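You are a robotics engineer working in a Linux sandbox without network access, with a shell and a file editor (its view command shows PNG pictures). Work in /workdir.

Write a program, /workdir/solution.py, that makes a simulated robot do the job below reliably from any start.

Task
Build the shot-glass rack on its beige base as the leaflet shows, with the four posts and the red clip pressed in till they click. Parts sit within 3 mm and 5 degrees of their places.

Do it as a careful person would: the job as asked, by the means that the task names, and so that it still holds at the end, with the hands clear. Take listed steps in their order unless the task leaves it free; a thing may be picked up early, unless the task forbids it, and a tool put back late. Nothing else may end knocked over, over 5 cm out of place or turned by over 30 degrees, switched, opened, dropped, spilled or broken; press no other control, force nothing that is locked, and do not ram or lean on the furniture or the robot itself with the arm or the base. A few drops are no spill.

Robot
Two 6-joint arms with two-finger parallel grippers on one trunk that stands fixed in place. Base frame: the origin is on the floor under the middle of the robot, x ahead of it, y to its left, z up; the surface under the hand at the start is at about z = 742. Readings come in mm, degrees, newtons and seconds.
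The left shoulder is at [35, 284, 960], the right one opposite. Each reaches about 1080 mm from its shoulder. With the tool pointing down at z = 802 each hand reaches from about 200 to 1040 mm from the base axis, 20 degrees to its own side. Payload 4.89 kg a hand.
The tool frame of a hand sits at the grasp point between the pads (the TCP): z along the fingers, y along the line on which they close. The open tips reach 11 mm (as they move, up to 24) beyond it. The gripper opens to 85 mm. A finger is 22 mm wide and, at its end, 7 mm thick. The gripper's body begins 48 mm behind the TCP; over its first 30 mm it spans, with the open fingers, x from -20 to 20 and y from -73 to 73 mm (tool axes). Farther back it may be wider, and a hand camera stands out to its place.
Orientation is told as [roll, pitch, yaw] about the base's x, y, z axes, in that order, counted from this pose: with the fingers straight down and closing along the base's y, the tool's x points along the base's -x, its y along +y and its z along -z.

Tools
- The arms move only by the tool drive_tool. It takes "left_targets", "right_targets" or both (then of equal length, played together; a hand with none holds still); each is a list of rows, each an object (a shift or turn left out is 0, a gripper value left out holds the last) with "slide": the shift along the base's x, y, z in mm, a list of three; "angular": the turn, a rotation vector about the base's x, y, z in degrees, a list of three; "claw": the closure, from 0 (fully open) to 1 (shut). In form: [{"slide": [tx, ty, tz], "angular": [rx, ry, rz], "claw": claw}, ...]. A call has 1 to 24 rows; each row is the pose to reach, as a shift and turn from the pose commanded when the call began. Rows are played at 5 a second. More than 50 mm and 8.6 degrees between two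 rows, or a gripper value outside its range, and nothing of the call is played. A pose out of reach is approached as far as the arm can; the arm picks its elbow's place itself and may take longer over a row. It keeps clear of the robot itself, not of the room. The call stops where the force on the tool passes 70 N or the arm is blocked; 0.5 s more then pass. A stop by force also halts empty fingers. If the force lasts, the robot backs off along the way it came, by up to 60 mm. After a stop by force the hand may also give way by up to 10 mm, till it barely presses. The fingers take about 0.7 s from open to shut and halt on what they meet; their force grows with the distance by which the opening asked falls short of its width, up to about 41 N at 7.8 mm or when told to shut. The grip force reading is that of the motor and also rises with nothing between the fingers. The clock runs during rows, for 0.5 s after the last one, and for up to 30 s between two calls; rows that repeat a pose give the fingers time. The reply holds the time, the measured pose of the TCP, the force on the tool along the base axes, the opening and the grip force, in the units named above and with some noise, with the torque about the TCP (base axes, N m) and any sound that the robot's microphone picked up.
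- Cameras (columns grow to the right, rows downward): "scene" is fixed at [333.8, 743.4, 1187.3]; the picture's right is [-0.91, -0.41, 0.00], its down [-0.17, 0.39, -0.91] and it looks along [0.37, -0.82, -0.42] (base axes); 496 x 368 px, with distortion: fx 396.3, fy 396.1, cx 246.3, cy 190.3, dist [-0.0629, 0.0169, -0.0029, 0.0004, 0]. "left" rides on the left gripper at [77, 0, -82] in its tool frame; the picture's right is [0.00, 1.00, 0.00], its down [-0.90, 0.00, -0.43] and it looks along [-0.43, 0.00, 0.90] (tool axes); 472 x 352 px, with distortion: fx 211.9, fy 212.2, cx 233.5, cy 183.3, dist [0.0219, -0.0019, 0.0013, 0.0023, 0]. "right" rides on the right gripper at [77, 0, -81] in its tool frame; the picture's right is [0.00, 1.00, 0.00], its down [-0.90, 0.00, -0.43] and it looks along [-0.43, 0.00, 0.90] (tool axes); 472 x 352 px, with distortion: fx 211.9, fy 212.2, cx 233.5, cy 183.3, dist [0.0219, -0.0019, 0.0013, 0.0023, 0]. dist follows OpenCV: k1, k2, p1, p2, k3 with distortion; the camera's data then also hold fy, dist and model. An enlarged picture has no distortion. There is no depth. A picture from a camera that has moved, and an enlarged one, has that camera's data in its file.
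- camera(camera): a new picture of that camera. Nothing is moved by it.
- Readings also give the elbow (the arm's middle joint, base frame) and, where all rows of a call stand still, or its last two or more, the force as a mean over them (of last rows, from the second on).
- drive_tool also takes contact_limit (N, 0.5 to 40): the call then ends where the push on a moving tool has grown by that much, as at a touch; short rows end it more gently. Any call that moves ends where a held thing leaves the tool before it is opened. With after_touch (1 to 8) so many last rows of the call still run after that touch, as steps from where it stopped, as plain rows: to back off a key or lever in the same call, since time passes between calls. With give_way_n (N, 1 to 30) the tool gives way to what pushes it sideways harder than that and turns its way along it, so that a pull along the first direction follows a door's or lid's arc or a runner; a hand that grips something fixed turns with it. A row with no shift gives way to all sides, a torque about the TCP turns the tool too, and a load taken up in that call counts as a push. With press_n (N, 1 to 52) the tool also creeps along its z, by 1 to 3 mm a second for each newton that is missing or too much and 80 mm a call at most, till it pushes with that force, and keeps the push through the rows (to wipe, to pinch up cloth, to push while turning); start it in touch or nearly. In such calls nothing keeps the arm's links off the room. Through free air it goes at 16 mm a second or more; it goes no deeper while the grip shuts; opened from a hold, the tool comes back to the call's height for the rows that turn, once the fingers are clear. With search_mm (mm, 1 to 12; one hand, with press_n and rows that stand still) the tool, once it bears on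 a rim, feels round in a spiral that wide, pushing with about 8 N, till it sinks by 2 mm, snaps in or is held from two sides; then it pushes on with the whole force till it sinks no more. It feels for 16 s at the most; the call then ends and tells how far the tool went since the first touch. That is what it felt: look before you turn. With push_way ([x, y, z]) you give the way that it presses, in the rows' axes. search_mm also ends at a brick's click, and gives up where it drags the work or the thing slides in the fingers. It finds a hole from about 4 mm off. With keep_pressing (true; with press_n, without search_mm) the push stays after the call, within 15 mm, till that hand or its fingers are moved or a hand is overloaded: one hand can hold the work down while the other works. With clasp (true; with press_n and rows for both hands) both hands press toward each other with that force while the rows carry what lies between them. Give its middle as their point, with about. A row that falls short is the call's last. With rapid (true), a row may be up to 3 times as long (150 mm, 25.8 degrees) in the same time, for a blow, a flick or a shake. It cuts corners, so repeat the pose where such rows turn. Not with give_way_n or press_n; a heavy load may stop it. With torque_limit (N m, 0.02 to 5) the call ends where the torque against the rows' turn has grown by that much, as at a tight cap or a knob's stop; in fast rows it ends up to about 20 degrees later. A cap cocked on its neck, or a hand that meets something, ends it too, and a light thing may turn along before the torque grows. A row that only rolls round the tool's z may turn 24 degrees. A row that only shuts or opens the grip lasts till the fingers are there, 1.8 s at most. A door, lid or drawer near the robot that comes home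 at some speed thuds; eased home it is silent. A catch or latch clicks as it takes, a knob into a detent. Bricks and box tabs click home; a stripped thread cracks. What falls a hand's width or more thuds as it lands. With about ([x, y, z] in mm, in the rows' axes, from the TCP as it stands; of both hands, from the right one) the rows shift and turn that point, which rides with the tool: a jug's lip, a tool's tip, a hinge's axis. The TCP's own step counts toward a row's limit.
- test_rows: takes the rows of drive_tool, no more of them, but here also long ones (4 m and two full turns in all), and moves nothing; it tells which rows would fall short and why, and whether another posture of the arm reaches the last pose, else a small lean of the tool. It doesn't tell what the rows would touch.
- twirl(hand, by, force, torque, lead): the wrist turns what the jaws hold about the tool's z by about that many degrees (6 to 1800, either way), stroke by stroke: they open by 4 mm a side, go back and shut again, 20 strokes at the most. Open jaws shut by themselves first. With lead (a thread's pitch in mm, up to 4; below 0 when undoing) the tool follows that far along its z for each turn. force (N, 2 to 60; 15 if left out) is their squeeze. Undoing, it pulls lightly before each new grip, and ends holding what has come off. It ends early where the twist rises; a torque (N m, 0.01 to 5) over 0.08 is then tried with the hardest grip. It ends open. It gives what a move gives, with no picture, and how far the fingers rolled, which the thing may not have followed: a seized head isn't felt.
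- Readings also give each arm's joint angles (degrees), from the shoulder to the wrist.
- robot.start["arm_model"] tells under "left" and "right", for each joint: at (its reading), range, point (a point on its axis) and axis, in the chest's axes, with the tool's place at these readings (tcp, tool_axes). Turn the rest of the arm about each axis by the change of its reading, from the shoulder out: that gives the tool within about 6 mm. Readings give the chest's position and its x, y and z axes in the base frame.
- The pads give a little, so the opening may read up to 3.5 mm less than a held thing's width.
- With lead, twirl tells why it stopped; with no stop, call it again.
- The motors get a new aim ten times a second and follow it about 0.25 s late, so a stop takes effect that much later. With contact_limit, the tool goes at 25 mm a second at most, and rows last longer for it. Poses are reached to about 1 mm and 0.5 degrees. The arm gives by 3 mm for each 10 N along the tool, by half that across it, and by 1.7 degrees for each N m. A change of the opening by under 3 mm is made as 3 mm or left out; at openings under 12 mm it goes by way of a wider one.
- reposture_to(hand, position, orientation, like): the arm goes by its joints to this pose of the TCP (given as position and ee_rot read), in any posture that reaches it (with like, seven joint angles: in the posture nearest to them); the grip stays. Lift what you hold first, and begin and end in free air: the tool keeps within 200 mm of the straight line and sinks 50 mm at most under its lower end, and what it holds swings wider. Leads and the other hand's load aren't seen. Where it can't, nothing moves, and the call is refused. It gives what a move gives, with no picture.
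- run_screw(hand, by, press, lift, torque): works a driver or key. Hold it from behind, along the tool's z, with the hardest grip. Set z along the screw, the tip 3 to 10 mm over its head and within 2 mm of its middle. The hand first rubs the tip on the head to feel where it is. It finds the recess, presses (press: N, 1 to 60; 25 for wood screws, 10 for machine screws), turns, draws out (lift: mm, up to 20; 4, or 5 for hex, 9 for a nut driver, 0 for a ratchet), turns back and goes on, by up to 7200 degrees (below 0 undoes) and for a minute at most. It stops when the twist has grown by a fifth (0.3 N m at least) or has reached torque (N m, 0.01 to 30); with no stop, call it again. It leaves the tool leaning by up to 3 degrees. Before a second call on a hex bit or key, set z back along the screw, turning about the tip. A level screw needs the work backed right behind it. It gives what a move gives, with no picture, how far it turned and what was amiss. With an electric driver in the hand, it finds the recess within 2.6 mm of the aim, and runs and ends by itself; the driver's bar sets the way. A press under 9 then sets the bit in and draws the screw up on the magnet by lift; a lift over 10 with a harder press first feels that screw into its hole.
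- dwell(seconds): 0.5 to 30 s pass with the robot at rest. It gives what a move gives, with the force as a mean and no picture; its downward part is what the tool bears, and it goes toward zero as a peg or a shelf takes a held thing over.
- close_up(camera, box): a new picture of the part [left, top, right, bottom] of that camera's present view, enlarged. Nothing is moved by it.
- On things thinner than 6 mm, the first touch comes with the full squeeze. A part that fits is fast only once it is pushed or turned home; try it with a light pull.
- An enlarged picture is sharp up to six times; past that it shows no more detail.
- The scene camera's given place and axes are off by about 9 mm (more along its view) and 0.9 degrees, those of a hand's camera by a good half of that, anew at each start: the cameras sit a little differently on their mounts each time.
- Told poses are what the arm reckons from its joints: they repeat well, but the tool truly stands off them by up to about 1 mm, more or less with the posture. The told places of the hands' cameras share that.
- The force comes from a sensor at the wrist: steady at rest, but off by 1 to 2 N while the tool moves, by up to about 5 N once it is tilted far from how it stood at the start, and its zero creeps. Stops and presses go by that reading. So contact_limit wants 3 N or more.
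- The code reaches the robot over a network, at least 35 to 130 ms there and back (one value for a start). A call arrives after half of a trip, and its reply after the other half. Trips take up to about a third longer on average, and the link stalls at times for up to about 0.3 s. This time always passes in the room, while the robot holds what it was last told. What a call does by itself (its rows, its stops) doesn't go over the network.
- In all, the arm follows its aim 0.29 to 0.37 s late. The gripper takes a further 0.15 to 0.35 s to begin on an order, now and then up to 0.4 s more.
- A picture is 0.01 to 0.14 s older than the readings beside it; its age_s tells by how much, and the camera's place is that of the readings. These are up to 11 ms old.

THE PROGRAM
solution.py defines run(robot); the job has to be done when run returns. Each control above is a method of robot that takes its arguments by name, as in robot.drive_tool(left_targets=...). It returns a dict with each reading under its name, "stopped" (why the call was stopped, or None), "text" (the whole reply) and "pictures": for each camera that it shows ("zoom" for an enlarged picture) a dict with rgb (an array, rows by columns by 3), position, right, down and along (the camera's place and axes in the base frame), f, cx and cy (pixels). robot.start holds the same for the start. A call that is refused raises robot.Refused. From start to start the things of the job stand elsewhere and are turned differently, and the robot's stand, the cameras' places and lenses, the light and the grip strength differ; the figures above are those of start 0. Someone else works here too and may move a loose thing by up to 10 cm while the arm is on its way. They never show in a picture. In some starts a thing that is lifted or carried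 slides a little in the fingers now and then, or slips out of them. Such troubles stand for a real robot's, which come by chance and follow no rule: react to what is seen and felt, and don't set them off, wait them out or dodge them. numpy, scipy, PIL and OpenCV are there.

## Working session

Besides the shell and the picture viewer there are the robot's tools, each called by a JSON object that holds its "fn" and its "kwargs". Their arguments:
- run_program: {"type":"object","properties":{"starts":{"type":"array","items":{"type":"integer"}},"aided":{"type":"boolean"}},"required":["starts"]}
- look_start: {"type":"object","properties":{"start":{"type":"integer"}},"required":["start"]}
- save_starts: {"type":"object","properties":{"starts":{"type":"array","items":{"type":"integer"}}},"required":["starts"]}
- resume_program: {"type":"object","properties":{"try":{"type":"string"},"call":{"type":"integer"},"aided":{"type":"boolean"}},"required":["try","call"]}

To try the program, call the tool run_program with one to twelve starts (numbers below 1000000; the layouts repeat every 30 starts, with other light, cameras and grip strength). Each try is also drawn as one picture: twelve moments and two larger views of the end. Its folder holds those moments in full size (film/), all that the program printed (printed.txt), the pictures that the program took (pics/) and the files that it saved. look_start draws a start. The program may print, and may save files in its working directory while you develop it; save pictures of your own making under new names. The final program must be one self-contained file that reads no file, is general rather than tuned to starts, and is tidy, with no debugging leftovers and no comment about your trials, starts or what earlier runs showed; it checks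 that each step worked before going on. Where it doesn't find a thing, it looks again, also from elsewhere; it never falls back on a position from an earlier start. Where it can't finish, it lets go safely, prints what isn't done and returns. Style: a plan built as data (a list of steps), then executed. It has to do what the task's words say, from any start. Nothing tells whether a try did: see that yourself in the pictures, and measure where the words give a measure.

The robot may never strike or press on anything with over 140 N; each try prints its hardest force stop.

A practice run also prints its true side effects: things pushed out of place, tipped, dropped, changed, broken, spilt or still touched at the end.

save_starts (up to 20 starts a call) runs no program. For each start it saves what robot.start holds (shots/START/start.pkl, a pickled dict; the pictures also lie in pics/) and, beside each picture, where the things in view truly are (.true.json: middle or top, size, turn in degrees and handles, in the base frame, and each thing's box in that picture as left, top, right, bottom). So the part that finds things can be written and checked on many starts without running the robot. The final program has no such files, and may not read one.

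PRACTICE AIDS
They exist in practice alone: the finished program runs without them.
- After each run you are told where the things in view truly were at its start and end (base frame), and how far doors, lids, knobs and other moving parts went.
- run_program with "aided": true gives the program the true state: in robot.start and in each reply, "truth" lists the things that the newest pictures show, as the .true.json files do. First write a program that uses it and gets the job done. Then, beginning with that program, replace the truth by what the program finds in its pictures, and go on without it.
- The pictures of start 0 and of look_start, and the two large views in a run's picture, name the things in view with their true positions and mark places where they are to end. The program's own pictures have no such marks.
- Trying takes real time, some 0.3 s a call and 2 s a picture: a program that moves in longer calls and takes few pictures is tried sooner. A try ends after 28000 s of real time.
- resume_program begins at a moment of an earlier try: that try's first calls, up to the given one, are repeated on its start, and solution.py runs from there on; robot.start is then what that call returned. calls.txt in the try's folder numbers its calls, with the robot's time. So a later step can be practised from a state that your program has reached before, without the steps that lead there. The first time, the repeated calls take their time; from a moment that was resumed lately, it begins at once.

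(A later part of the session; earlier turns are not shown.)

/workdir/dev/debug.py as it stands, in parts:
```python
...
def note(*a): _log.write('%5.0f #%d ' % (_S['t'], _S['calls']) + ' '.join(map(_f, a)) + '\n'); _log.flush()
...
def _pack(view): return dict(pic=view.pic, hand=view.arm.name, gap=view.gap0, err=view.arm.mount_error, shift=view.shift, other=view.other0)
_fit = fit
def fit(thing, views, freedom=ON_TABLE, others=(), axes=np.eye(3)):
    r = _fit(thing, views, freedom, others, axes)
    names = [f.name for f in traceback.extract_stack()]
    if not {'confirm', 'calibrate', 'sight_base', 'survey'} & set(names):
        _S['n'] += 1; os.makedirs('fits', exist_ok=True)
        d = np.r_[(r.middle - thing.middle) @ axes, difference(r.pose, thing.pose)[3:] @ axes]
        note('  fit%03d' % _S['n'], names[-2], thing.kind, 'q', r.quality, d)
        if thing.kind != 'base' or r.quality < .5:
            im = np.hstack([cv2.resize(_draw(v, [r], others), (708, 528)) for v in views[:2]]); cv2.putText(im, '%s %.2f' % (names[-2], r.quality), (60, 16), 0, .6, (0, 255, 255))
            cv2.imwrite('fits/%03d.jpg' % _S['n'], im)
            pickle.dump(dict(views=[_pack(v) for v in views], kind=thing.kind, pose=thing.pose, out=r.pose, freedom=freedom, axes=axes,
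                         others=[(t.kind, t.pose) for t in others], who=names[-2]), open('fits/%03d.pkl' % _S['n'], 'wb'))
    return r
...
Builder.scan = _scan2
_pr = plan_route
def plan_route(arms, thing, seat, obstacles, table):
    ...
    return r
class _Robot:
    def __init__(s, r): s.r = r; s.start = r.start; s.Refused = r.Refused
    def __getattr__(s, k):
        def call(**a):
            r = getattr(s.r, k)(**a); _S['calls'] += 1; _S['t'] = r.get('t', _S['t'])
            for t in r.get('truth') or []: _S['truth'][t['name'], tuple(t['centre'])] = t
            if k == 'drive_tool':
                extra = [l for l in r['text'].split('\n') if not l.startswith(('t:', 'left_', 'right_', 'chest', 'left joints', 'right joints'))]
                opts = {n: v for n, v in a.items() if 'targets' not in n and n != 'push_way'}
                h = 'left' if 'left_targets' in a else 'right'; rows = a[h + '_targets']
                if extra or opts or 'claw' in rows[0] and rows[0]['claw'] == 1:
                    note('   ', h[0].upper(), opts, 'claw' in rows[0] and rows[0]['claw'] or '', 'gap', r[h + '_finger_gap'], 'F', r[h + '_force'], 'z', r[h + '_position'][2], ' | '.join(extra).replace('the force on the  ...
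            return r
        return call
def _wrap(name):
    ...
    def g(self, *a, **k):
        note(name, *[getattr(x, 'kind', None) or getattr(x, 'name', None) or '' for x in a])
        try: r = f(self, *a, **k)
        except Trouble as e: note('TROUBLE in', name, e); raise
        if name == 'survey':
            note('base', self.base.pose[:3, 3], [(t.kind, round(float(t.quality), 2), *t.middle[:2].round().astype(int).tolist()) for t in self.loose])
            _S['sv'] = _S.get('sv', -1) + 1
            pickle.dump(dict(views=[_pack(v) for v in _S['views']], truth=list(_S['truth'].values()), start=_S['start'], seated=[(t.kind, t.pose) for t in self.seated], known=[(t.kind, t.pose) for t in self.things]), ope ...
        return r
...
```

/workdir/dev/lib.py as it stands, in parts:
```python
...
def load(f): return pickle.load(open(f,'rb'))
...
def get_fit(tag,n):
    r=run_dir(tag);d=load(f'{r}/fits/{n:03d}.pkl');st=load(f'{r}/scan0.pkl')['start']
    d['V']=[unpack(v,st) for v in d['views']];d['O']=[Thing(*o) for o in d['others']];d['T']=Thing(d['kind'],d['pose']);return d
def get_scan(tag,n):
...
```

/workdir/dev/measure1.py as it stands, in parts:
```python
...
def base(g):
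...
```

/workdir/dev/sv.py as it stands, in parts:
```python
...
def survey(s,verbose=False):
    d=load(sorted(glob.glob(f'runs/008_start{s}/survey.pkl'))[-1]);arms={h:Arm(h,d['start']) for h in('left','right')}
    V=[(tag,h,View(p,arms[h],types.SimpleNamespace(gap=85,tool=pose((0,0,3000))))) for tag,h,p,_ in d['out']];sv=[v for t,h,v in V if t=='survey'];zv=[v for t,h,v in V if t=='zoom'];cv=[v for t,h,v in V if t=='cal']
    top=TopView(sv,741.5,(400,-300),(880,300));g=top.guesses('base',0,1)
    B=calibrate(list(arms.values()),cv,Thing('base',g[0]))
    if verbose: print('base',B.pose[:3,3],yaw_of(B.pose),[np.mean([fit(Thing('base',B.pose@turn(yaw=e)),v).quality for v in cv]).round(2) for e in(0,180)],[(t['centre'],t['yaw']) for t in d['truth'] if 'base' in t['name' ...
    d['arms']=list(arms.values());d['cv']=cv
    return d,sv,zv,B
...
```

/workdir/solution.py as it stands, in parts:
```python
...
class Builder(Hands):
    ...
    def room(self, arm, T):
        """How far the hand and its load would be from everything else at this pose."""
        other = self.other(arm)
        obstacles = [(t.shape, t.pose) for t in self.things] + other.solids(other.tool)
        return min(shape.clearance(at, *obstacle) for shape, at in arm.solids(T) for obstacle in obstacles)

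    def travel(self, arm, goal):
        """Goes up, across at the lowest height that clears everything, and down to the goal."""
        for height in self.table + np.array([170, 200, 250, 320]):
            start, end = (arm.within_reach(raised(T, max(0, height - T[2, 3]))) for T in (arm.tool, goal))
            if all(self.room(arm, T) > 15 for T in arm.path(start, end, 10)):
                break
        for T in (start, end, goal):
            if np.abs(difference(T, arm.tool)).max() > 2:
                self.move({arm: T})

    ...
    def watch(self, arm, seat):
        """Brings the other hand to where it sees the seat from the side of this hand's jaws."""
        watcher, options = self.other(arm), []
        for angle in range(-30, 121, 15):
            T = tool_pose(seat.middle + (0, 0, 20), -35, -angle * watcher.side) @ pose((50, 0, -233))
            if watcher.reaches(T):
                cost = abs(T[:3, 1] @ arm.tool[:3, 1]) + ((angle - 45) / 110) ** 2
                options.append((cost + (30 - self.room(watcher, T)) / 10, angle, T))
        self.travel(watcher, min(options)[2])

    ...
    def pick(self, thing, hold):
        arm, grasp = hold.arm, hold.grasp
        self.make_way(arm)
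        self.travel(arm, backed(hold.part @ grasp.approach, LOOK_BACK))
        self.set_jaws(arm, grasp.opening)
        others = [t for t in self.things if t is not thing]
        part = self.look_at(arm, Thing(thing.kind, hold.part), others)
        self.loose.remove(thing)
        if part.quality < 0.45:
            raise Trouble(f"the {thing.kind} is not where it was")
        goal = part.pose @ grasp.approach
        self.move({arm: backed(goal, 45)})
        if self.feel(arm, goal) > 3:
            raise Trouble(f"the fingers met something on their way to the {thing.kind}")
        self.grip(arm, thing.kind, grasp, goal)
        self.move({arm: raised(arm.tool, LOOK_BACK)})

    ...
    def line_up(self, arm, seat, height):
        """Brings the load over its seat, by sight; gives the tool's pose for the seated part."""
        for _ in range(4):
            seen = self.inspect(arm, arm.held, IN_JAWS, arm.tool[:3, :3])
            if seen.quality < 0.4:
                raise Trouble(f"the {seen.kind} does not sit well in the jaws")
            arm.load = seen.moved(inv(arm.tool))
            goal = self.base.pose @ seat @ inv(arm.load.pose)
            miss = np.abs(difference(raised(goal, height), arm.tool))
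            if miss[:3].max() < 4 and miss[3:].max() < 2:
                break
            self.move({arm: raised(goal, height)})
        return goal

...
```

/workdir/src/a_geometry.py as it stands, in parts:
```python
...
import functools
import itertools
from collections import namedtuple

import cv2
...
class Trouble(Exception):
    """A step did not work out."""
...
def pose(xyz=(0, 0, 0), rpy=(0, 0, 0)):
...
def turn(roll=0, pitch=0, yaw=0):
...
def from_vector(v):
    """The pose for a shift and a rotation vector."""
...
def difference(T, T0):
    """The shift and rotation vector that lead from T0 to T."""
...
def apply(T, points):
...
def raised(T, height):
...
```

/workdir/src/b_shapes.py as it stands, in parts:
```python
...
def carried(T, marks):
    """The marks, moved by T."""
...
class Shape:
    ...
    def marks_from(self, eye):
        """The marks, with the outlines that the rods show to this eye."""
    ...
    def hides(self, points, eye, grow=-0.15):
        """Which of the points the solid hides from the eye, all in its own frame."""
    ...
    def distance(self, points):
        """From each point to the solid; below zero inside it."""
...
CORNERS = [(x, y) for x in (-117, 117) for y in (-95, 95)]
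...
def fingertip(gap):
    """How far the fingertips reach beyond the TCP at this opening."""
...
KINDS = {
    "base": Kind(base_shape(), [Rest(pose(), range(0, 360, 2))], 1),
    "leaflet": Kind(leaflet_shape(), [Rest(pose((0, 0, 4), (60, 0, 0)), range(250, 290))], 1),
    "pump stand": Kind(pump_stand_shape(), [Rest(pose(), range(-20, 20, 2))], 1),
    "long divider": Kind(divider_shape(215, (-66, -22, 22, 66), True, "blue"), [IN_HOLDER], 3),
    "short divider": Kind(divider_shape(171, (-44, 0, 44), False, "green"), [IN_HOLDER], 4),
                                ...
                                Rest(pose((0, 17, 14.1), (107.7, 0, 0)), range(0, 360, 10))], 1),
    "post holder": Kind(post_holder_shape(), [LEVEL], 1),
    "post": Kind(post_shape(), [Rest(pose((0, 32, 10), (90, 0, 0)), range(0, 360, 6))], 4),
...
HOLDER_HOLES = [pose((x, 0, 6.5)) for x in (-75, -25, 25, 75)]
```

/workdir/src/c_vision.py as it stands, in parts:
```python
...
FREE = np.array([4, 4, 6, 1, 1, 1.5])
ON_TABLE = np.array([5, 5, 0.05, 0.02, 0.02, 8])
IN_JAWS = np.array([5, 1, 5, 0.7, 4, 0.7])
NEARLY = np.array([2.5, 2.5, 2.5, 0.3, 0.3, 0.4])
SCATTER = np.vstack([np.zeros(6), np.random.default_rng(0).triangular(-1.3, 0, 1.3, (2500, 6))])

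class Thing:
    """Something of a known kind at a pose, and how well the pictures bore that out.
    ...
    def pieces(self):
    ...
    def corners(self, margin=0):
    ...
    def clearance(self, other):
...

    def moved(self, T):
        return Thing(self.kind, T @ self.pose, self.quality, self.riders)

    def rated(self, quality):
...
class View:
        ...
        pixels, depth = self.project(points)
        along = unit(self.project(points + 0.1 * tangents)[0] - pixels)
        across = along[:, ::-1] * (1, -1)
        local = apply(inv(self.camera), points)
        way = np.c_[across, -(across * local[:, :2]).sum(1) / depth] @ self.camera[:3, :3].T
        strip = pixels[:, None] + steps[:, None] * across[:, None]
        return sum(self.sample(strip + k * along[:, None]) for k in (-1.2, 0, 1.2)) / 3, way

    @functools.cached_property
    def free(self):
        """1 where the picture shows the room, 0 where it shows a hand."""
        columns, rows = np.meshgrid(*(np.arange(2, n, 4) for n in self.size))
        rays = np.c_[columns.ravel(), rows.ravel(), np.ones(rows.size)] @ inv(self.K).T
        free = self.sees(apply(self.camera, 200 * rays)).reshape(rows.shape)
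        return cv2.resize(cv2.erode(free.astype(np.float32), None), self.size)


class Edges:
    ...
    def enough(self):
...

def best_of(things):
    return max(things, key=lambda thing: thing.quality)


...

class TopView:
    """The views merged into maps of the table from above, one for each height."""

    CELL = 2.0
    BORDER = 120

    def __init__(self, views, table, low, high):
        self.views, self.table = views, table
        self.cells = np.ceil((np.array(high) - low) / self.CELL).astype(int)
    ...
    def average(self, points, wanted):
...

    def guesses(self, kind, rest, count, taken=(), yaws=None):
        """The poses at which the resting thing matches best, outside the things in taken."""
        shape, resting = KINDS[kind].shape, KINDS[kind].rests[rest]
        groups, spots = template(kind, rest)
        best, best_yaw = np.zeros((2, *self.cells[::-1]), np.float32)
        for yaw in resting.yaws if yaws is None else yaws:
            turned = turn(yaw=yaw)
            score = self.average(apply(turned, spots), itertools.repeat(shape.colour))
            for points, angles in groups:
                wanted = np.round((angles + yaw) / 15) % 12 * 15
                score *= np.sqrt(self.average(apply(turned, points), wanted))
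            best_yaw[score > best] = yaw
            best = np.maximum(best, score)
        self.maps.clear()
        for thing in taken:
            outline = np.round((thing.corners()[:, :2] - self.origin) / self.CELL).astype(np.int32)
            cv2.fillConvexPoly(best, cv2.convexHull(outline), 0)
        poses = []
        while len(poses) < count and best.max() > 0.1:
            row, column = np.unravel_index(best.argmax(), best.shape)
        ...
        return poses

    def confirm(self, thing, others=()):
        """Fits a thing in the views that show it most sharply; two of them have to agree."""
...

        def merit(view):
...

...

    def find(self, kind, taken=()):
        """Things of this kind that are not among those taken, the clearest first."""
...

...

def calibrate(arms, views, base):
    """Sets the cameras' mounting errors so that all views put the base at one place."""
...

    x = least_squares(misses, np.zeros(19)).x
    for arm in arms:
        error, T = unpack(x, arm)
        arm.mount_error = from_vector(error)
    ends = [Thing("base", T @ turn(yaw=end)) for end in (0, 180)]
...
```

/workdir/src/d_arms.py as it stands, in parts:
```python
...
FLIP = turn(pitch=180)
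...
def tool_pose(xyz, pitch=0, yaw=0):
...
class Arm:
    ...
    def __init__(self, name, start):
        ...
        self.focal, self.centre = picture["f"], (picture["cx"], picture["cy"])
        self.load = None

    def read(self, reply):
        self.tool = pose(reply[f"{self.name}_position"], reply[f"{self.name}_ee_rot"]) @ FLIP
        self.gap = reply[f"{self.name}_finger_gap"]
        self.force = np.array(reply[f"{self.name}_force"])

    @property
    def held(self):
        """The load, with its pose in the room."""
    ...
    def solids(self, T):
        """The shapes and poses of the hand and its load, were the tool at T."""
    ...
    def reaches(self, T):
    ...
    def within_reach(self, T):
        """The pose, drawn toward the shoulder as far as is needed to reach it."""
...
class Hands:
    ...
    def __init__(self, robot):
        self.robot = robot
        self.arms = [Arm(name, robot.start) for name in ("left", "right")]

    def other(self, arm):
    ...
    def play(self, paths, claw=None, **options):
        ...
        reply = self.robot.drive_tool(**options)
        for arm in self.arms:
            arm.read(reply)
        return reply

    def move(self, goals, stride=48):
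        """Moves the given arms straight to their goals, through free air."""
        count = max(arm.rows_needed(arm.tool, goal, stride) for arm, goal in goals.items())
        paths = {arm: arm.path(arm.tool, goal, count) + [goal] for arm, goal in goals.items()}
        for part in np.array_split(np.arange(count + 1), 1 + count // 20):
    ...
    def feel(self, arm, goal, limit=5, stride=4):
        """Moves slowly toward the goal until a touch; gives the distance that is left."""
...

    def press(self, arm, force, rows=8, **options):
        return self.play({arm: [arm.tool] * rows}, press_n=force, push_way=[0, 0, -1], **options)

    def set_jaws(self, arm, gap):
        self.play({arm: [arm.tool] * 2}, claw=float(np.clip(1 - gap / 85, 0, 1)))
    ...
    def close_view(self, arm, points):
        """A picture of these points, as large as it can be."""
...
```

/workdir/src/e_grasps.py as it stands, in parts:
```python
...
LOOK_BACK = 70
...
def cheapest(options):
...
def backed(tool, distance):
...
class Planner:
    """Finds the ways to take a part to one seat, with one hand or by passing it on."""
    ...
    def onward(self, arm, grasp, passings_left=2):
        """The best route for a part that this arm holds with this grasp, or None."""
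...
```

```bash
cd /workdir && python - <<'E'
p='src/c_vision.py'; s=open(p).read()
s=s.replace('''    def moved(self, T):''','''    def hides(self, points, eye, grow):
        back = inv(self.pose)
        return self.shape.hides(apply(back, points), apply(back, eye), grow)

    def overlaps(self, other):
        """Whether the two can't both be there."""
        return any(a.shape.distance(apply(inv(a.pose) @ b.pose, b.shape.spots)).min() < 0.5
                   for a, b in ((self, other), (other, self)))

    def moved(self, T):''')
a=s.index('@functools.cache\ndef template'); b=s.index('class TopView')
s=s[:a]+'''def search(thing, views, freedom, others, axes, starts, enough=0.6):
    """The best fit from these shifts and turns of the thing, tried until one is good enough."""
    frame = pose(thing.middle)
    frame[:3, :3] = axes
    best = thing.rated(0)
    for start in starts:
        found = thing.moved(frame @ from_vector(start) @ inv(frame))
        for _ in range(3):
            before, found = found, fit(found, views, freedom, others, axes)
            best = best_of([best, found])
            if found.quality < 0.25 or norm(found.corners() - before.corners(), axis=1).max() < 3:
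                break
        if best.quality > enough:
            break
    return best


def template(thing):
    """The marks (points and angles, in two groups) and the spots that show from above."""
    marks = np.vstack([carried(piece.pose, piece.shape.marks_from(apply(inv(piece.pose), (0, 0, 1e4))))
                       for piece in thing.pieces])
    points, tangents, normals = np.split(marks[:, :9], 3, axis=1)
    eyes = [(x, y, 1e4) for x in (-2e3, 2e3) for y in (-2e3, 2e3)]
    shown = sum(~np.any([piece.hides(points, eye, -0.5) for piece in thing.pieces], axis=0)
                for eye in eyes) >= 3
    shown &= (np.abs(tangents[:, 2]) < 0.9) & (normals[:, 2] > norm(normals, axis=1) - 0.1)
    angles = np.degrees(np.arctan2(tangents[:, 1], tangents[:, 0]))
    lengthwise = np.abs(tangents @ thing.pose[:3, thing.shape.axis]) > 0.99
    groups = []
    for group in (shown & lengthwise, shown & ~lengthwise):
        keep = np.random.default_rng(0).permutation(np.flatnonzero(group))[:70]
        groups += [(points[keep], angles[keep])] * bool(len(keep))
    spots = apply(thing.pose, thing.shape.spots)
    for rider in thing.pieces[1:]:
        spots = spots[~rider.hides(spots, (0, 0, 1e4), 0)]
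    return groups, spots


'''+s[b:]
a=s.index('    def guesses(self'); b=s.index('    def confirm(')
s=s[:a]+'''    def guesses(self, resting, yaws, count, taken=()):
        """A thing that rests at the origin, at the places where it matches best outside taken."""
        groups, spots = template(resting)
        best, best_yaw = np.zeros((2, *self.cells[::-1]), np.float32)
        for yaw in yaws:
            turned = turn(yaw=yaw)
            score = self.average(apply(turned, spots), itertools.repeat(resting.shape.colour))
            for points, angles in groups:
                wanted = np.round((angles + yaw) / 15) % 12 * 15
                score *= np.sqrt(self.average(apply(turned, points), wanted))
            best_yaw[score > best] = yaw
            best = np.maximum(best, score)
        self.maps.clear()
        for thing in taken:
            outline = np.round((thing.corners()[:, :2] - self.origin) / self.CELL).astype(np.int32)
            cv2.fillConvexPoly(best, cv2.convexHull(outline), 0)
        found = []
        while len(found) < count and best.max() > 0.1:
            row, column = np.unravel_index(best.argmax(), best.shape)
            x, y = self.origin + self.CELL * np.array([column, row])
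            found.append(resting.moved(pose((x, y, self.table), (0, 0, best_yaw[row, column]))))
            cv2.circle(best, (int(column), int(row)), 6, 0, -1)
        return found

'''+s[b:]
a=s.index('    def find(self'); b=s.index('def calibrate')
s=s[:a]+'''    def find(self, kind, taken):
        """Where things of this kind may rest on the table, outside the things in taken."""
        found = []
        for rest in KINDS[kind].rests:
            for guess in self.guesses(Thing(kind, rest.pose), rest.yaws, 4 * KINDS[kind].count, taken):
                found.append(self.confirm(guess))
                if np.ptp(rest.yaws) > 180:
                    turned = guess.pose @ inv(rest.pose) @ turn(yaw=180) @ rest.pose
                    found.append(self.confirm(Thing(kind, turned)))
        return found

    def find_near(self, thing, span, step, count=3):
        """The best guesses for a thing on the table that has turned by no more than span."""
        yaw = np.degrees(np.arctan2(thing.pose[1, 0], thing.pose[0, 0]))
        return self.guesses(thing.moved(inv(thing.pose)), yaw + np.arange(-span, span + 1, step), count)


def sight_base(view, base):
    """Where the base seems to be in the view of a camera whose mounting is not known yet."""
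    middle, best = base.pose[:2, 3], base.rated(0)
    for height in base.pose[2, 3] + np.array([0, 7, -7, 14, -14, 21, -21]):
        guesses = TopView([view], height, middle - 36, middle + 36).find_near(base, 4.5, 1.5, 1)
        best = best_of([best] + [fit(guess, [view], FREE) for guess in guesses])
        if best.quality > 0.85:
            break
    return best


'''+s[b:]
s=s.replace('''    x = least_squares(misses, np.zeros(19)).x
''','''    x = least_squares(misses, np.zeros(19)).x
    if np.abs(misses(x)[13:]).max() > 5:
        raise Trouble("the views of the base do not agree")
''')
s=s.replace('''def best_of(things):
    return max(things, key=lambda thing: thing.quality)''','''def best_of(things):
    return max(things, key=lambda thing: thing.quality, default=None)''')
s=s.replace('''SCATTER = ''','''SLIDES = sorted(itertools.product((0, -8, 8), [0], (0, 8, 16), [0], range(-28, 29, 7), [0]), key=norm)
SCATTER = ''')
open(p,'w').write(s)

p='src/d_arms.py'; s=open(p).read()
s=s.replace('''        self.load = None

    def read''','''        self.load = self.grasp = None

    def read''').replace('''        self.force = np.array(reply[f"{self.name}_force"])
''','')
s=s.replace('''        for arm in self.arms:
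            arm.read(reply)
        return reply
''','''        for arm in self.arms:
            arm.read(reply)
        for arm in self.arms:
            if arm.load and arm.gap < max(1, arm.grasp.width - 5):
                self.lost, arm.load = arm.held, None
                raise Trouble(f"the {self.lost.kind} slipped out of the jaws")
        return reply
''').replace('''        self.robot = robot
''','''        self.robot = robot
        self.lost = None
''')
a=s.index('    def press('); b=s.index('    def set_jaws')
s=s[:a]+'''    def press(self, arm, force, sway=0, rows=12):
        """Pushes down, circling with this radius; tells whether something clicked."""
        angles = np.linspace(0, 3 * np.pi, rows - 2)
        path = [pose((sway * np.cos(a), sway * np.sin(a), 0)) @ arm.tool for a in angles]
        reply = self.play({arm: path + [arm.tool] * 2}, press_n=force, push_way=[0, 0, -1])
        return bool(re.search("heard:.*(snap|click)", reply["text"]))

'''+s[b:]
open(p,'w').write(s)
p='src/a_geometry.py'; s=open(p).read()
s=s.replace('import itertools\n','import itertools\nimport re\n')
open(p,'w').write(s)
E
cat > src/f_builder.py <<'E'
# ---------------------------------------------------------------- keeping track

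TABLE_HEIGHT = 741.5
WORK_AREA = (330, -620), (1000, 660)
STATIONS = [((540, 390), (540, -130)), ((790, 390), (790, -130)),
            ((790, 130), (790, -390)), ((540, 130), (540, -390))]
STATION_SHIFTS = [(0, 0), (-90, 80), (-50, -80)]


class Surveyor(Hands):
    """Keeps track of the rack and of the loose things, and moves the hands among them."""

    def __init__(self, robot):
        super().__init__(robot)
        self.table = TABLE_HEIGHT
        self.rack = None
        self.loose = []
        self.ruled_out = []
        self.shifts = itertools.cycle(STATION_SHIFTS)

    @property
    def things(self):
        return (self.rack.pieces if self.rack else []) + self.loose

    def room(self, arm, T):
        """How far the hand and its load would be from everything else at this pose."""
        other = self.other(arm)
        obstacles = [(t.shape, t.pose) for t in self.things] + other.solids(other.tool)
        return min(shape.clearance(at, *obstacle) for shape, at in arm.solids(T) for obstacle in obstacles)

    def travel(self, arm, goal):
        """Goes up, across at the lowest height that clears everything, and down to the goal."""
        for height in self.table + np.array([140, 170, 200, 250, 320]):
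            start, end = (arm.within_reach(raised(T, max(0, height - T[2, 3]))) for T in (arm.tool, goal))
            if all(self.room(arm, T) > 20 for T in arm.path(start, end, 16)[:-1]):
                break
        for T in (start, end, goal):
            if np.abs(difference(T, arm.tool)).max() > 2:
                self.move({arm: T})

    def make_way(self, arm):
        other = self.other(arm)
        self.travel(other, other.home)

    def scan(self):
        """Pictures of the whole work area from above, from other places each time."""
        views = []
        for places in np.add(STATIONS, next(self.shifts)):
            self.move({arm: arm.within_reach(tool_pose((x, y, self.table + 300)))
                       for arm, (x, y) in zip(self.arms, places)})
            for arm, (x, y) in zip(self.arms, places):
                patch = np.add((x, y, self.table), [(-135, -150, 0), (-135, 150, 0), (160, 0, 0)])
                views += [self.view(arm), self.close_view(arm, patch)]
        return views

    def look_around(self, arm, point):
        """Pictures of a place from three sides."""
        views = []
        self.make_way(arm)
        for yaw, pitch in ((-90, 18), (0, -25), (70, 10)):
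            self.travel(arm, arm.within_reach(tool_pose(point, pitch, yaw * arm.side) @ pose((-17, 0, -200))))
            views.append(self.view(arm))
        return views

    def find_rack(self, top):
        if self.rack:
            found = best_of(map(top.confirm, [self.rack, *top.find_near(self.rack, 44, 2)]))
            if found.quality < 0.3:
                raise Trouble("the rack is not to be seen")
            self.rack = found
            return
        guesses = top.guesses(Thing("base", pose()), range(0, 360, 2), 1)
        if not guesses:
            raise Trouble("the base is not to be seen")
        views = [view for arm in self.arms for view in self.look_around(arm, guesses[0].middle)]
        self.rack = calibrate(self.arms, views, guesses[0])
        self.table = self.rack.pose[2, 3]

    def survey(self):
        """Finds everything anew."""
        views = self.scan()
        self.find_rack(TopView(views, self.table, *WORK_AREA))
        top = TopView(views, self.table, *WORK_AREA)
        found = [top.confirm(thing) for thing in self.loose]
        self.loose = []
        self.accept(top.find("leaflet", [self.rack]))
        taken = [self.rack, *self.loose]
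        found += [thing for kind in list(KINDS)[2:] for thing in top.find(kind, taken)]
        holder = best_of(thing for thing in found if thing.kind == "post holder")
        if holder:
            found += [top.confirm(Thing("post", holder.pose @ hole)) for hole in HOLDER_HOLES]
        self.accept(found)

    def accept(self, found):
        """Takes the clearest of the things found, as far as they are missing and fit in."""
        def trust(thing):
            misses = sum(t.kind == thing.kind and norm(t.middle - thing.middle) < 8 for t in self.ruled_out)
            return thing.quality * 0.6 ** misses

        for thing in sorted(found, key=trust, reverse=True):
            missing = KINDS[thing.kind].count - sum(t.kind == thing.kind for t in self.things)
            if missing and thing.quality > 0.2 and not any(map(thing.overlaps, self.things)):
                self.loose.append(thing)

    def watch(self, arm, seat):
        """Brings the other hand to where it sees the seat from the side of this hand's jaws."""
        watcher, options = self.other(arm), []
        for angle in range(-30, 121, 15):
            T = tool_pose(seat.middle + (0, 0, 20), -35, -angle * watcher.side) @ pose((50, 0, -233))
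            if watcher.reaches(T):
                cost = abs(T[:3, 1] @ arm.tool[:3, 1]) + ((angle - 45) / 110) ** 2
                options.append((cost + (30 - self.room(watcher, T)) / 10, angle, T))
        if not options:
            raise Trouble(f"the other hand can't get to see the {seat.kind}'s seat")
        self.travel(watcher, min(options)[2])

    def rack_views(self, arm, part):
        """Both hands' views of a part at the rack, which is found anew and ties them together."""
        own, side = (self.close_view(eye, part.corners(50)) for eye in (arm, self.other(arm)))
        rack = fit(self.rack, [own], others=[part])
        seen = fit(rack, [side], NEARLY, [part])
        if min(rack.quality, seen.quality) < 0.4:
            raise Trouble("the rack is not where it was")
        self.rack = rack
        side.shift = rack.pose @ inv(seen.pose)
        return [own, side]

    def measure_load(self, arm, views):
        """Finds how the load sits in the jaws."""
        seen = search(arm.held, views, IN_JAWS, self.rack.pieces, arm.tool[:3, :3], SLIDES, 0.5)
        if seen.quality < 0.3:
            raise Trouble(f"the {seen.kind} is not to be seen in the jaws")
        arm.load = seen.moved(inv(arm.tool))


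# ---------------------------------------------------------------- handling parts

HOVER = 14
ATTEMPTS = 6


class Builder(Surveyor):
    """Takes the parts to their seats."""

    def pick(self, thing, hold):
        arm = hold.arm
        self.make_way(arm)
        self.travel(arm, backed(hold.part @ hold.tool, LOOK_BACK))
        self.set_jaws(arm, hold.opening)
        self.loose.remove(thing)
        view = self.close_view(arm, thing.corners(12))
        part = fit(Thing(thing.kind, hold.part), [view], others=self.things)
        if part.quality < 0.45:
            self.ruled_out.append(thing)
            raise Trouble(f"the {thing.kind} is not where it was")
        self.take(arm, part, hold.grasp, hold.tool)
        self.move({arm: raised(arm.tool, LOOK_BACK)})

    def take(self, arm, part, grasp, approach):
        """Goes in along the fingers and grips."""
        goal = part.pose @ approach
        self.move({arm: backed(goal, 45)})
        if self.feel(arm, goal) > 3:
            raise Trouble(f"the fingers met something on their way to the {part.kind}")
        miss = apply(inv(arm.tool), goal[:3, 3]) * (1, 0, 1)
        self.set_jaws(arm, 0)
        if not max(1, grasp.width - 4) < arm.gap < grasp.width + 2:
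            raise Trouble(f"the jaws did not close on the {part.kind}")
        arm.load, arm.grasp = Thing(part.kind, pose(miss) @ inv(grasp.pose)), grasp

    def let_go(self, arm, distance=LOOK_BACK):
        arm.load = None
        self.set_jaws(arm, arm.gap + 12)
        self.move({arm: backed(arm.tool, distance)})

    def hand_over(self, step):
        giver, taker = step.giver, step.taker
        self.travel(giver, step.offered)
        self.set_jaws(taker, step.taking.opening)
        self.move({taker: backed(step.taken, 110)})
        self.measure_load(giver, [self.close_view(arm, giver.held.corners(25)) for arm in self.arms])
        part = giver.held.pose @ step.giving.pose @ inv(step.offered) @ step.taken @ inv(step.taking.pose)
        self.take(taker, Thing(giver.load.kind, part), step.taking, step.taking.pose)
        self.let_go(giver, 80)
        self.make_way(taker)

    def line_up(self, arm, seat, height):
        """Brings the load over its seat, by sight; gives the tool's pose for the seated part."""
        for _ in range(4):
            self.measure_load(arm, self.rack_views(arm, arm.held))
            goal = self.rack.pose @ seat @ inv(arm.load.pose)
            miss = np.abs(difference(raised(goal, height), arm.tool))
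            if miss[:3].max() < 4 and miss[3:].max() < 2:
                break
            self.move({arm: raised(goal, height)})
        return goal

    def insert(self, arm, seat, step):
        """Lowers the load into its seat, easing it past what it catches on."""
        for _ in range(3):
            goal = self.line_up(arm, seat, step.depth + HOVER)
            self.move({arm: raised(goal, step.depth + 4)})
            self.feel(arm, raised(goal, -2), 6)
            note('left', difference(goal, arm.tool))
            if arm.tool[2, 3] - goal[2, 3] > 2.5:
                self.press(arm, 5, sway=1.5, rows=18)
                note('swayed', difference(goal, arm.tool))
            if arm.tool[2, 3] - goal[2, 3] < 2.5:
                return
            self.move({arm: raised(goal, step.depth + HOVER)})
        raise Trouble(f"the {step.kind} does not go into its seat")

    def press_home(self, arm, part):
        """Presses on top of the part with the shut fingertips, until it clicks."""
        tool = arm.tool.copy()
        tool[:3, 3] = apply(part.pose, (0, 0, part.shape.high[2])) - fingertip(0) * tool[:3, 2]
        self.set_jaws(arm, 0)
        self.move({arm: raised(tool, 10)})
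        self.feel(arm, raised(tool, -4))
        clicked = any(self.press(arm, force) for force in (30, 52, 52))
        note('clicked', clicked, difference(tool, arm.tool))
        self.move({arm: raised(tool, 50)})
        return clicked

    def seated_part(self, arm, seat, kind):
        """The part as it is seen at its seat, and how far off it is."""
        views = self.rack_views(arm, Thing(kind, self.rack.pose @ seat))
        wanted = Thing(kind, self.rack.pose @ seat)
        seen = search(wanted, views, IN_JAWS, self.rack.pieces, wanted.pose[:3, :3] @ FLIP[:3, :3], SLIDES_UP)
        ends = seen.shape.middle + np.outer((-1, 1), np.eye(3)[seen.shape.axis] * (seen.shape.high - seen.shape.middle))
        miss = norm(apply(seen.pose, ends) - apply(wanted.pose, ends), axis=1).max()
        note('seated', seen.quality, miss, difference(inv(wanted.pose) @ seen.pose, np.eye(4)))
        if seen.quality < 0.35:
            raise Trouble(f"the {kind} is not to be seen in its seat")
        return seen, miss

    def place(self, hold, step):
        """Puts the load into its seat; tells whether it is seen to sit there."""
        arm, seat = hold.arm, inv(self.rack.pose) @ hold.part
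        self.travel(arm, raised(hold.part @ inv(arm.load.pose), step.depth + HOVER))
        self.watch(arm, Thing(step.kind, hold.part))
        self.insert(arm, seat, step)
        self.let_go(arm, 50)
        part, miss = self.seated_part(arm, seat, step.kind)
        clicked = not step.clicks
        if step.clicks and miss < 5:
            clicked = self.press_home(arm, part)
            part, miss = self.seated_part(arm, seat, step.kind)
        if miss > 2.5 or not clicked:
            self.loose.append(part)
            return False
        self.rack.riders += (Thing(step.kind, step.seat),)
        return True

    def fit_part(self, step):
        seat = Thing(step.kind, self.rack.pose @ step.seat)
        planner = Planner(self.arms, seat, self.rack, self.loose, self.table)
        loaded = [arm for arm in self.arms if arm.load]
        route = cheapest([planner.onward(arm, arm.grasp) for arm in loaded] if loaded else
                         [planner.route(thing) for thing in self.loose if thing.kind == step.kind])
        if not route:
            raise Trouble(f"no {step.kind} is found that the hands can take to its seat")
        if not loaded:
            self.pick(route.thing, route.pick)
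        for passing_step in route.passings:
            self.hand_over(passing_step)
        return self.place(route.place, step)

    def recover(self):
        """Clears the hands, and finds again what may have moved."""
        for arm in self.arms:
            if not arm.load and self.room(arm, arm.tool) < 25:
                self.let_go(arm, 50)
        empty = [arm for arm in self.arms if not arm.load]
        for arm in empty:
            self.travel(arm, arm.home)
            self.set_jaws(arm, 85)
        if len(empty) == 2:
            self.survey()
        else:
            middle = self.rack.middle
            self.find_rack(TopView(self.look_around(empty[0], middle), self.table, middle[:2] - 150, middle[:2] + 150))

    def carry_out(self, step):
        upset = not self.rack
        for _ in range(ATTEMPTS):
            try:
                if upset:
                    self.recover()
                upset = False
                if self.fit_part(step):
                    return True
            except Trouble as trouble:
                note("TROUBLE", trouble)
                upset = True
        return False


E
cat > src/g_plan.py <<'E'
# ---------------------------------------------------------------- the plan

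# The seat is in the base's frame; depth is how far the part slides into it.
Step = namedtuple("Step", "kind seat depth clicks")
PLAN = [
    *(Step("long divider", pose((0, y, 6)), 36, False) for y in (0, 44, -44)),
    *(Step("short divider", pose((x, 0, 6), (0, 0, 90)), 50, False) for x in (-22, 22, -66, 66)),
    Step("clip", pose((0, -102, 20)), 13, True),
    *(Step("post", pose((x, y, 30)), 12, True) for x, y in CORNERS),
    *(Step("long rail", pose((0, y, 82)), 19, False) for y in (95.2, -95.2)),
    *(Step("short rail", pose((x, 0, 82), (0, 0, 90)), 19, False) for x in (117.4, -117.4)),
]


def run(robot):
    builder = Builder(robot)
    for step in PLAN:
        if not builder.carry_out(step):
            note("GAVE UP", step.kind)
            break
    for arm in builder.arms:
        builder.travel(arm, arm.home)
E
python - <<'E'
p='/workdir/src/c_vision.py'; s=open(p).read()
s=s.replace('SCATTER = ','SLIDES_UP = [(0, 0, -z, 0, pitch, 0) for z, pitch in [(0, 0), (8, 0), (8, 4), (8, -4), (18, 9), (18, -9)]]\nSCATTER = ',1)
open(p,'w').write(s)
p='/workdir/dev/debug.py'; s=open(p).read()
a=s.index('_pr = plan_route'); b=s.index('class _Robot')
s=s[:a]+'''_pr = Planner.route
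def _route(self, thing):
    r = _pr(self, thing)
    if not r or r.cost > 4:
        sl = lambda h: np.degrees(np.arccos(np.clip(-(h.part @ h.tool)[2, 2], -1, 1)))
        note('  route', thing.kind, thing.middle, thing.quality, r and '%.1f %s%.0f w%d open%d %s %s%.0f' % (r.cost, r.pick.arm.name, sl(r.pick), r.pick.grasp.width, r.pick.opening, '>' * len(r.passings), r.place.arm.name, sl(r.place)))
    return r
Planner.route = _route
'''+s[b:]
s=s.replace("        except Trouble as e: note('TROUBLE in', name, e); raise\n","        except Trouble as e: raise\n")
s=s.replace("self.base.pose[:3, 3]","self.rack.pose[:3, 3], self.rack.quality").replace("for t in self.seated]","for t in self.rack.riders]")
s=s.replace("[(t.kind, round(float(t.quality), 2), *t.middle[:2].round().astype(int).tolist()) for t in self.loose]","' '.join('%s%s %.0f (%.0f %.0f);' % (t.kind[0], t.kind.split()[-1][:3], 100 * t.quality, *t.middle[:2]) for t in sorted(self.loose, key=lambda t: t.kind))")
s=s.replace("'sight_base', 'survey'}","'sight_base', 'survey', 'search'}")
s=s.replace('''_fit = fit
def fit(thing, views, freedom=ON_TABLE, others=(), axes=np.eye(3)):
    r = _fit(thing, views, freedom, others, axes)
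    names''','''_fit = fit; _search = search
def fit(thing, views, freedom=ON_TABLE, others=(), axes=np.eye(3)):
    return _rec(_fit(thing, views, freedom, others, axes), thing, views, freedom, others, axes)
def search(thing, views, freedom, others, axes, *a):
    return _rec(_search(thing, views, freedom, others, axes, *a), thing, views, freedom, others, axes)
def _rec(r, thing, views, freedom, others, axes):
    names''').replace("[f.name for f in traceback.extract_stack()]\n    if not","[f.name for f in traceback.extract_stack()][:-2] + ['']\n    if not")
s=s.replace("who=names[-2])","who=names[-2], riders=[(t.kind, t.pose) for t in thing.riders])")
open(p,'w').write(s)
p='/workdir/dev/sv.py'; s=open(p).read()
s=s.replace("g=top.guesses('base',0,1)","g=top.guesses(Thing('base',pose()),range(0,360,2),1)").replace("Thing('base',g[0])","g[0]")
open(p,'w').write(s)
p='/workdir/dev/lib.py'; s=open(p).read()
s=s.replace("d['T']=Thing(d['kind'],d['pose']);","d['T']=Thing(d['kind'],d['pose'],1,[Thing(*o) for o in d.get('riders',[])]);")
s+="def note(*a): pass\n"
open(p,'w').write(s)
E
cat > dev/t4.py <<'E'
from sv import *
from multiprocessing import Pool
def one(s):
    t0=time.time();d,sv,zv,B=survey(s);out=[]
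    b=Builder(types.SimpleNamespace(start=d['start'])); b.rack=B; b.table=B.pose[2,3]; b.scan=lambda:sv+zv; b.survey(); known=b.things
    out.append(f'{s} {round(time.time()-t0)}s base {b.rack.quality:.2f} '+'; '.join(k[:7]+' '+' '.join('%.0f'%(100*t.quality) for t in b.loose if t.kind==k) for k in list(KINDS)[1:]))
    pickle.dump([(t.kind,t.pose) for t in known],open(f'dev/known{s}.pkl','wb'))
    for t in d['truth']:
        e=min(norm(x.middle-t['centre']) for x in known)
        if e>3.5 and 'base' not in t['name']: out.append(f"   miss {t['name']} {t['centre']} {e:.1f}")
    return '\n'.join(out)
with Pool(2) as p: print('\n'.join(p.map(one,list(map(int,sys.argv[1:])))))
E
dev/build.sh dev/debug.py; python dev/t4.py 0 1 2 3 4 5 6 7 8 9
```

```text
0 28s base 0.70 leaflet 39; pump st 74; long di 61 44 39; short d 58 57 53 43; divider 41; long ra 74 73; short r 73 64; clip 53; post ho 62; post 83 76 73 61
1 27s base 0.78 leaflet 41; pump st 63; long di 56 54 53; short d 59 59 58 56; divider 35; long ra 65 64; short r 73 53; clip 54; post ho 74; post 85 80 79 69
2 28s base 0.82 leaflet 42; pump st 53; long di 66 65 64; short d 69 68 64 62; divider 39; long ra 64 59; short r 66 66; clip 64; post ho 82; post 72 65 64 55
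3 27s base 0.79 leaflet 46; pump st 62; long di 71 68 64; short d 77 71 66 63; divider 37; long ra 67 60; short r 68 64; clip 59; post ho 74; post 85 82 71 64
4 27s base 0.74 leaflet 41; pump st 58; long di 60 56 50; short d 69 66 62 61; divider ; long ra 62 60; short r 68 63; clip 54; post ho 75; post 77 76 75 65
5 27s base 0.73 leaflet 40; pump st 78; long di 61 58 50; short d 57 56 55 51; divider 28; long ra 61 60; short r 63 55; clip 73; post ho 74; post 81 74 65 61
   miss long divider [673.0, -343.0, 771.0] 4.3
6 27s base 0.78 leaflet 44; pump st 61; long di 74 61 59; short d 76 76 76 74; divider 27; long ra 71 62; short r 74 72; clip 57; post ho 69; post 82 82 75 63
7 27s base 0.81 leaflet 47; pump st 62; long di 78 69 58; short d 76 76 72 62; divider 27; long ra 77 77; short r 92 74; clip 53; post ho 75; post 84 77 74 73
8 26s base 0.80 leaflet 42; pump st 56; long di 78 59 56; short d 77 70 55 54; divider 31; long ra 72 69; short r 72 66; clip 66; post ho 72; post 83 81 81 73
9 26s base 0.81 leaflet 42; pump st 63; long di 77 70 69; short d 85 71 62 58; divider 30; long ra 67 64; short r 73 73; clip 59; post ho 74; post 81 64 64 63
```

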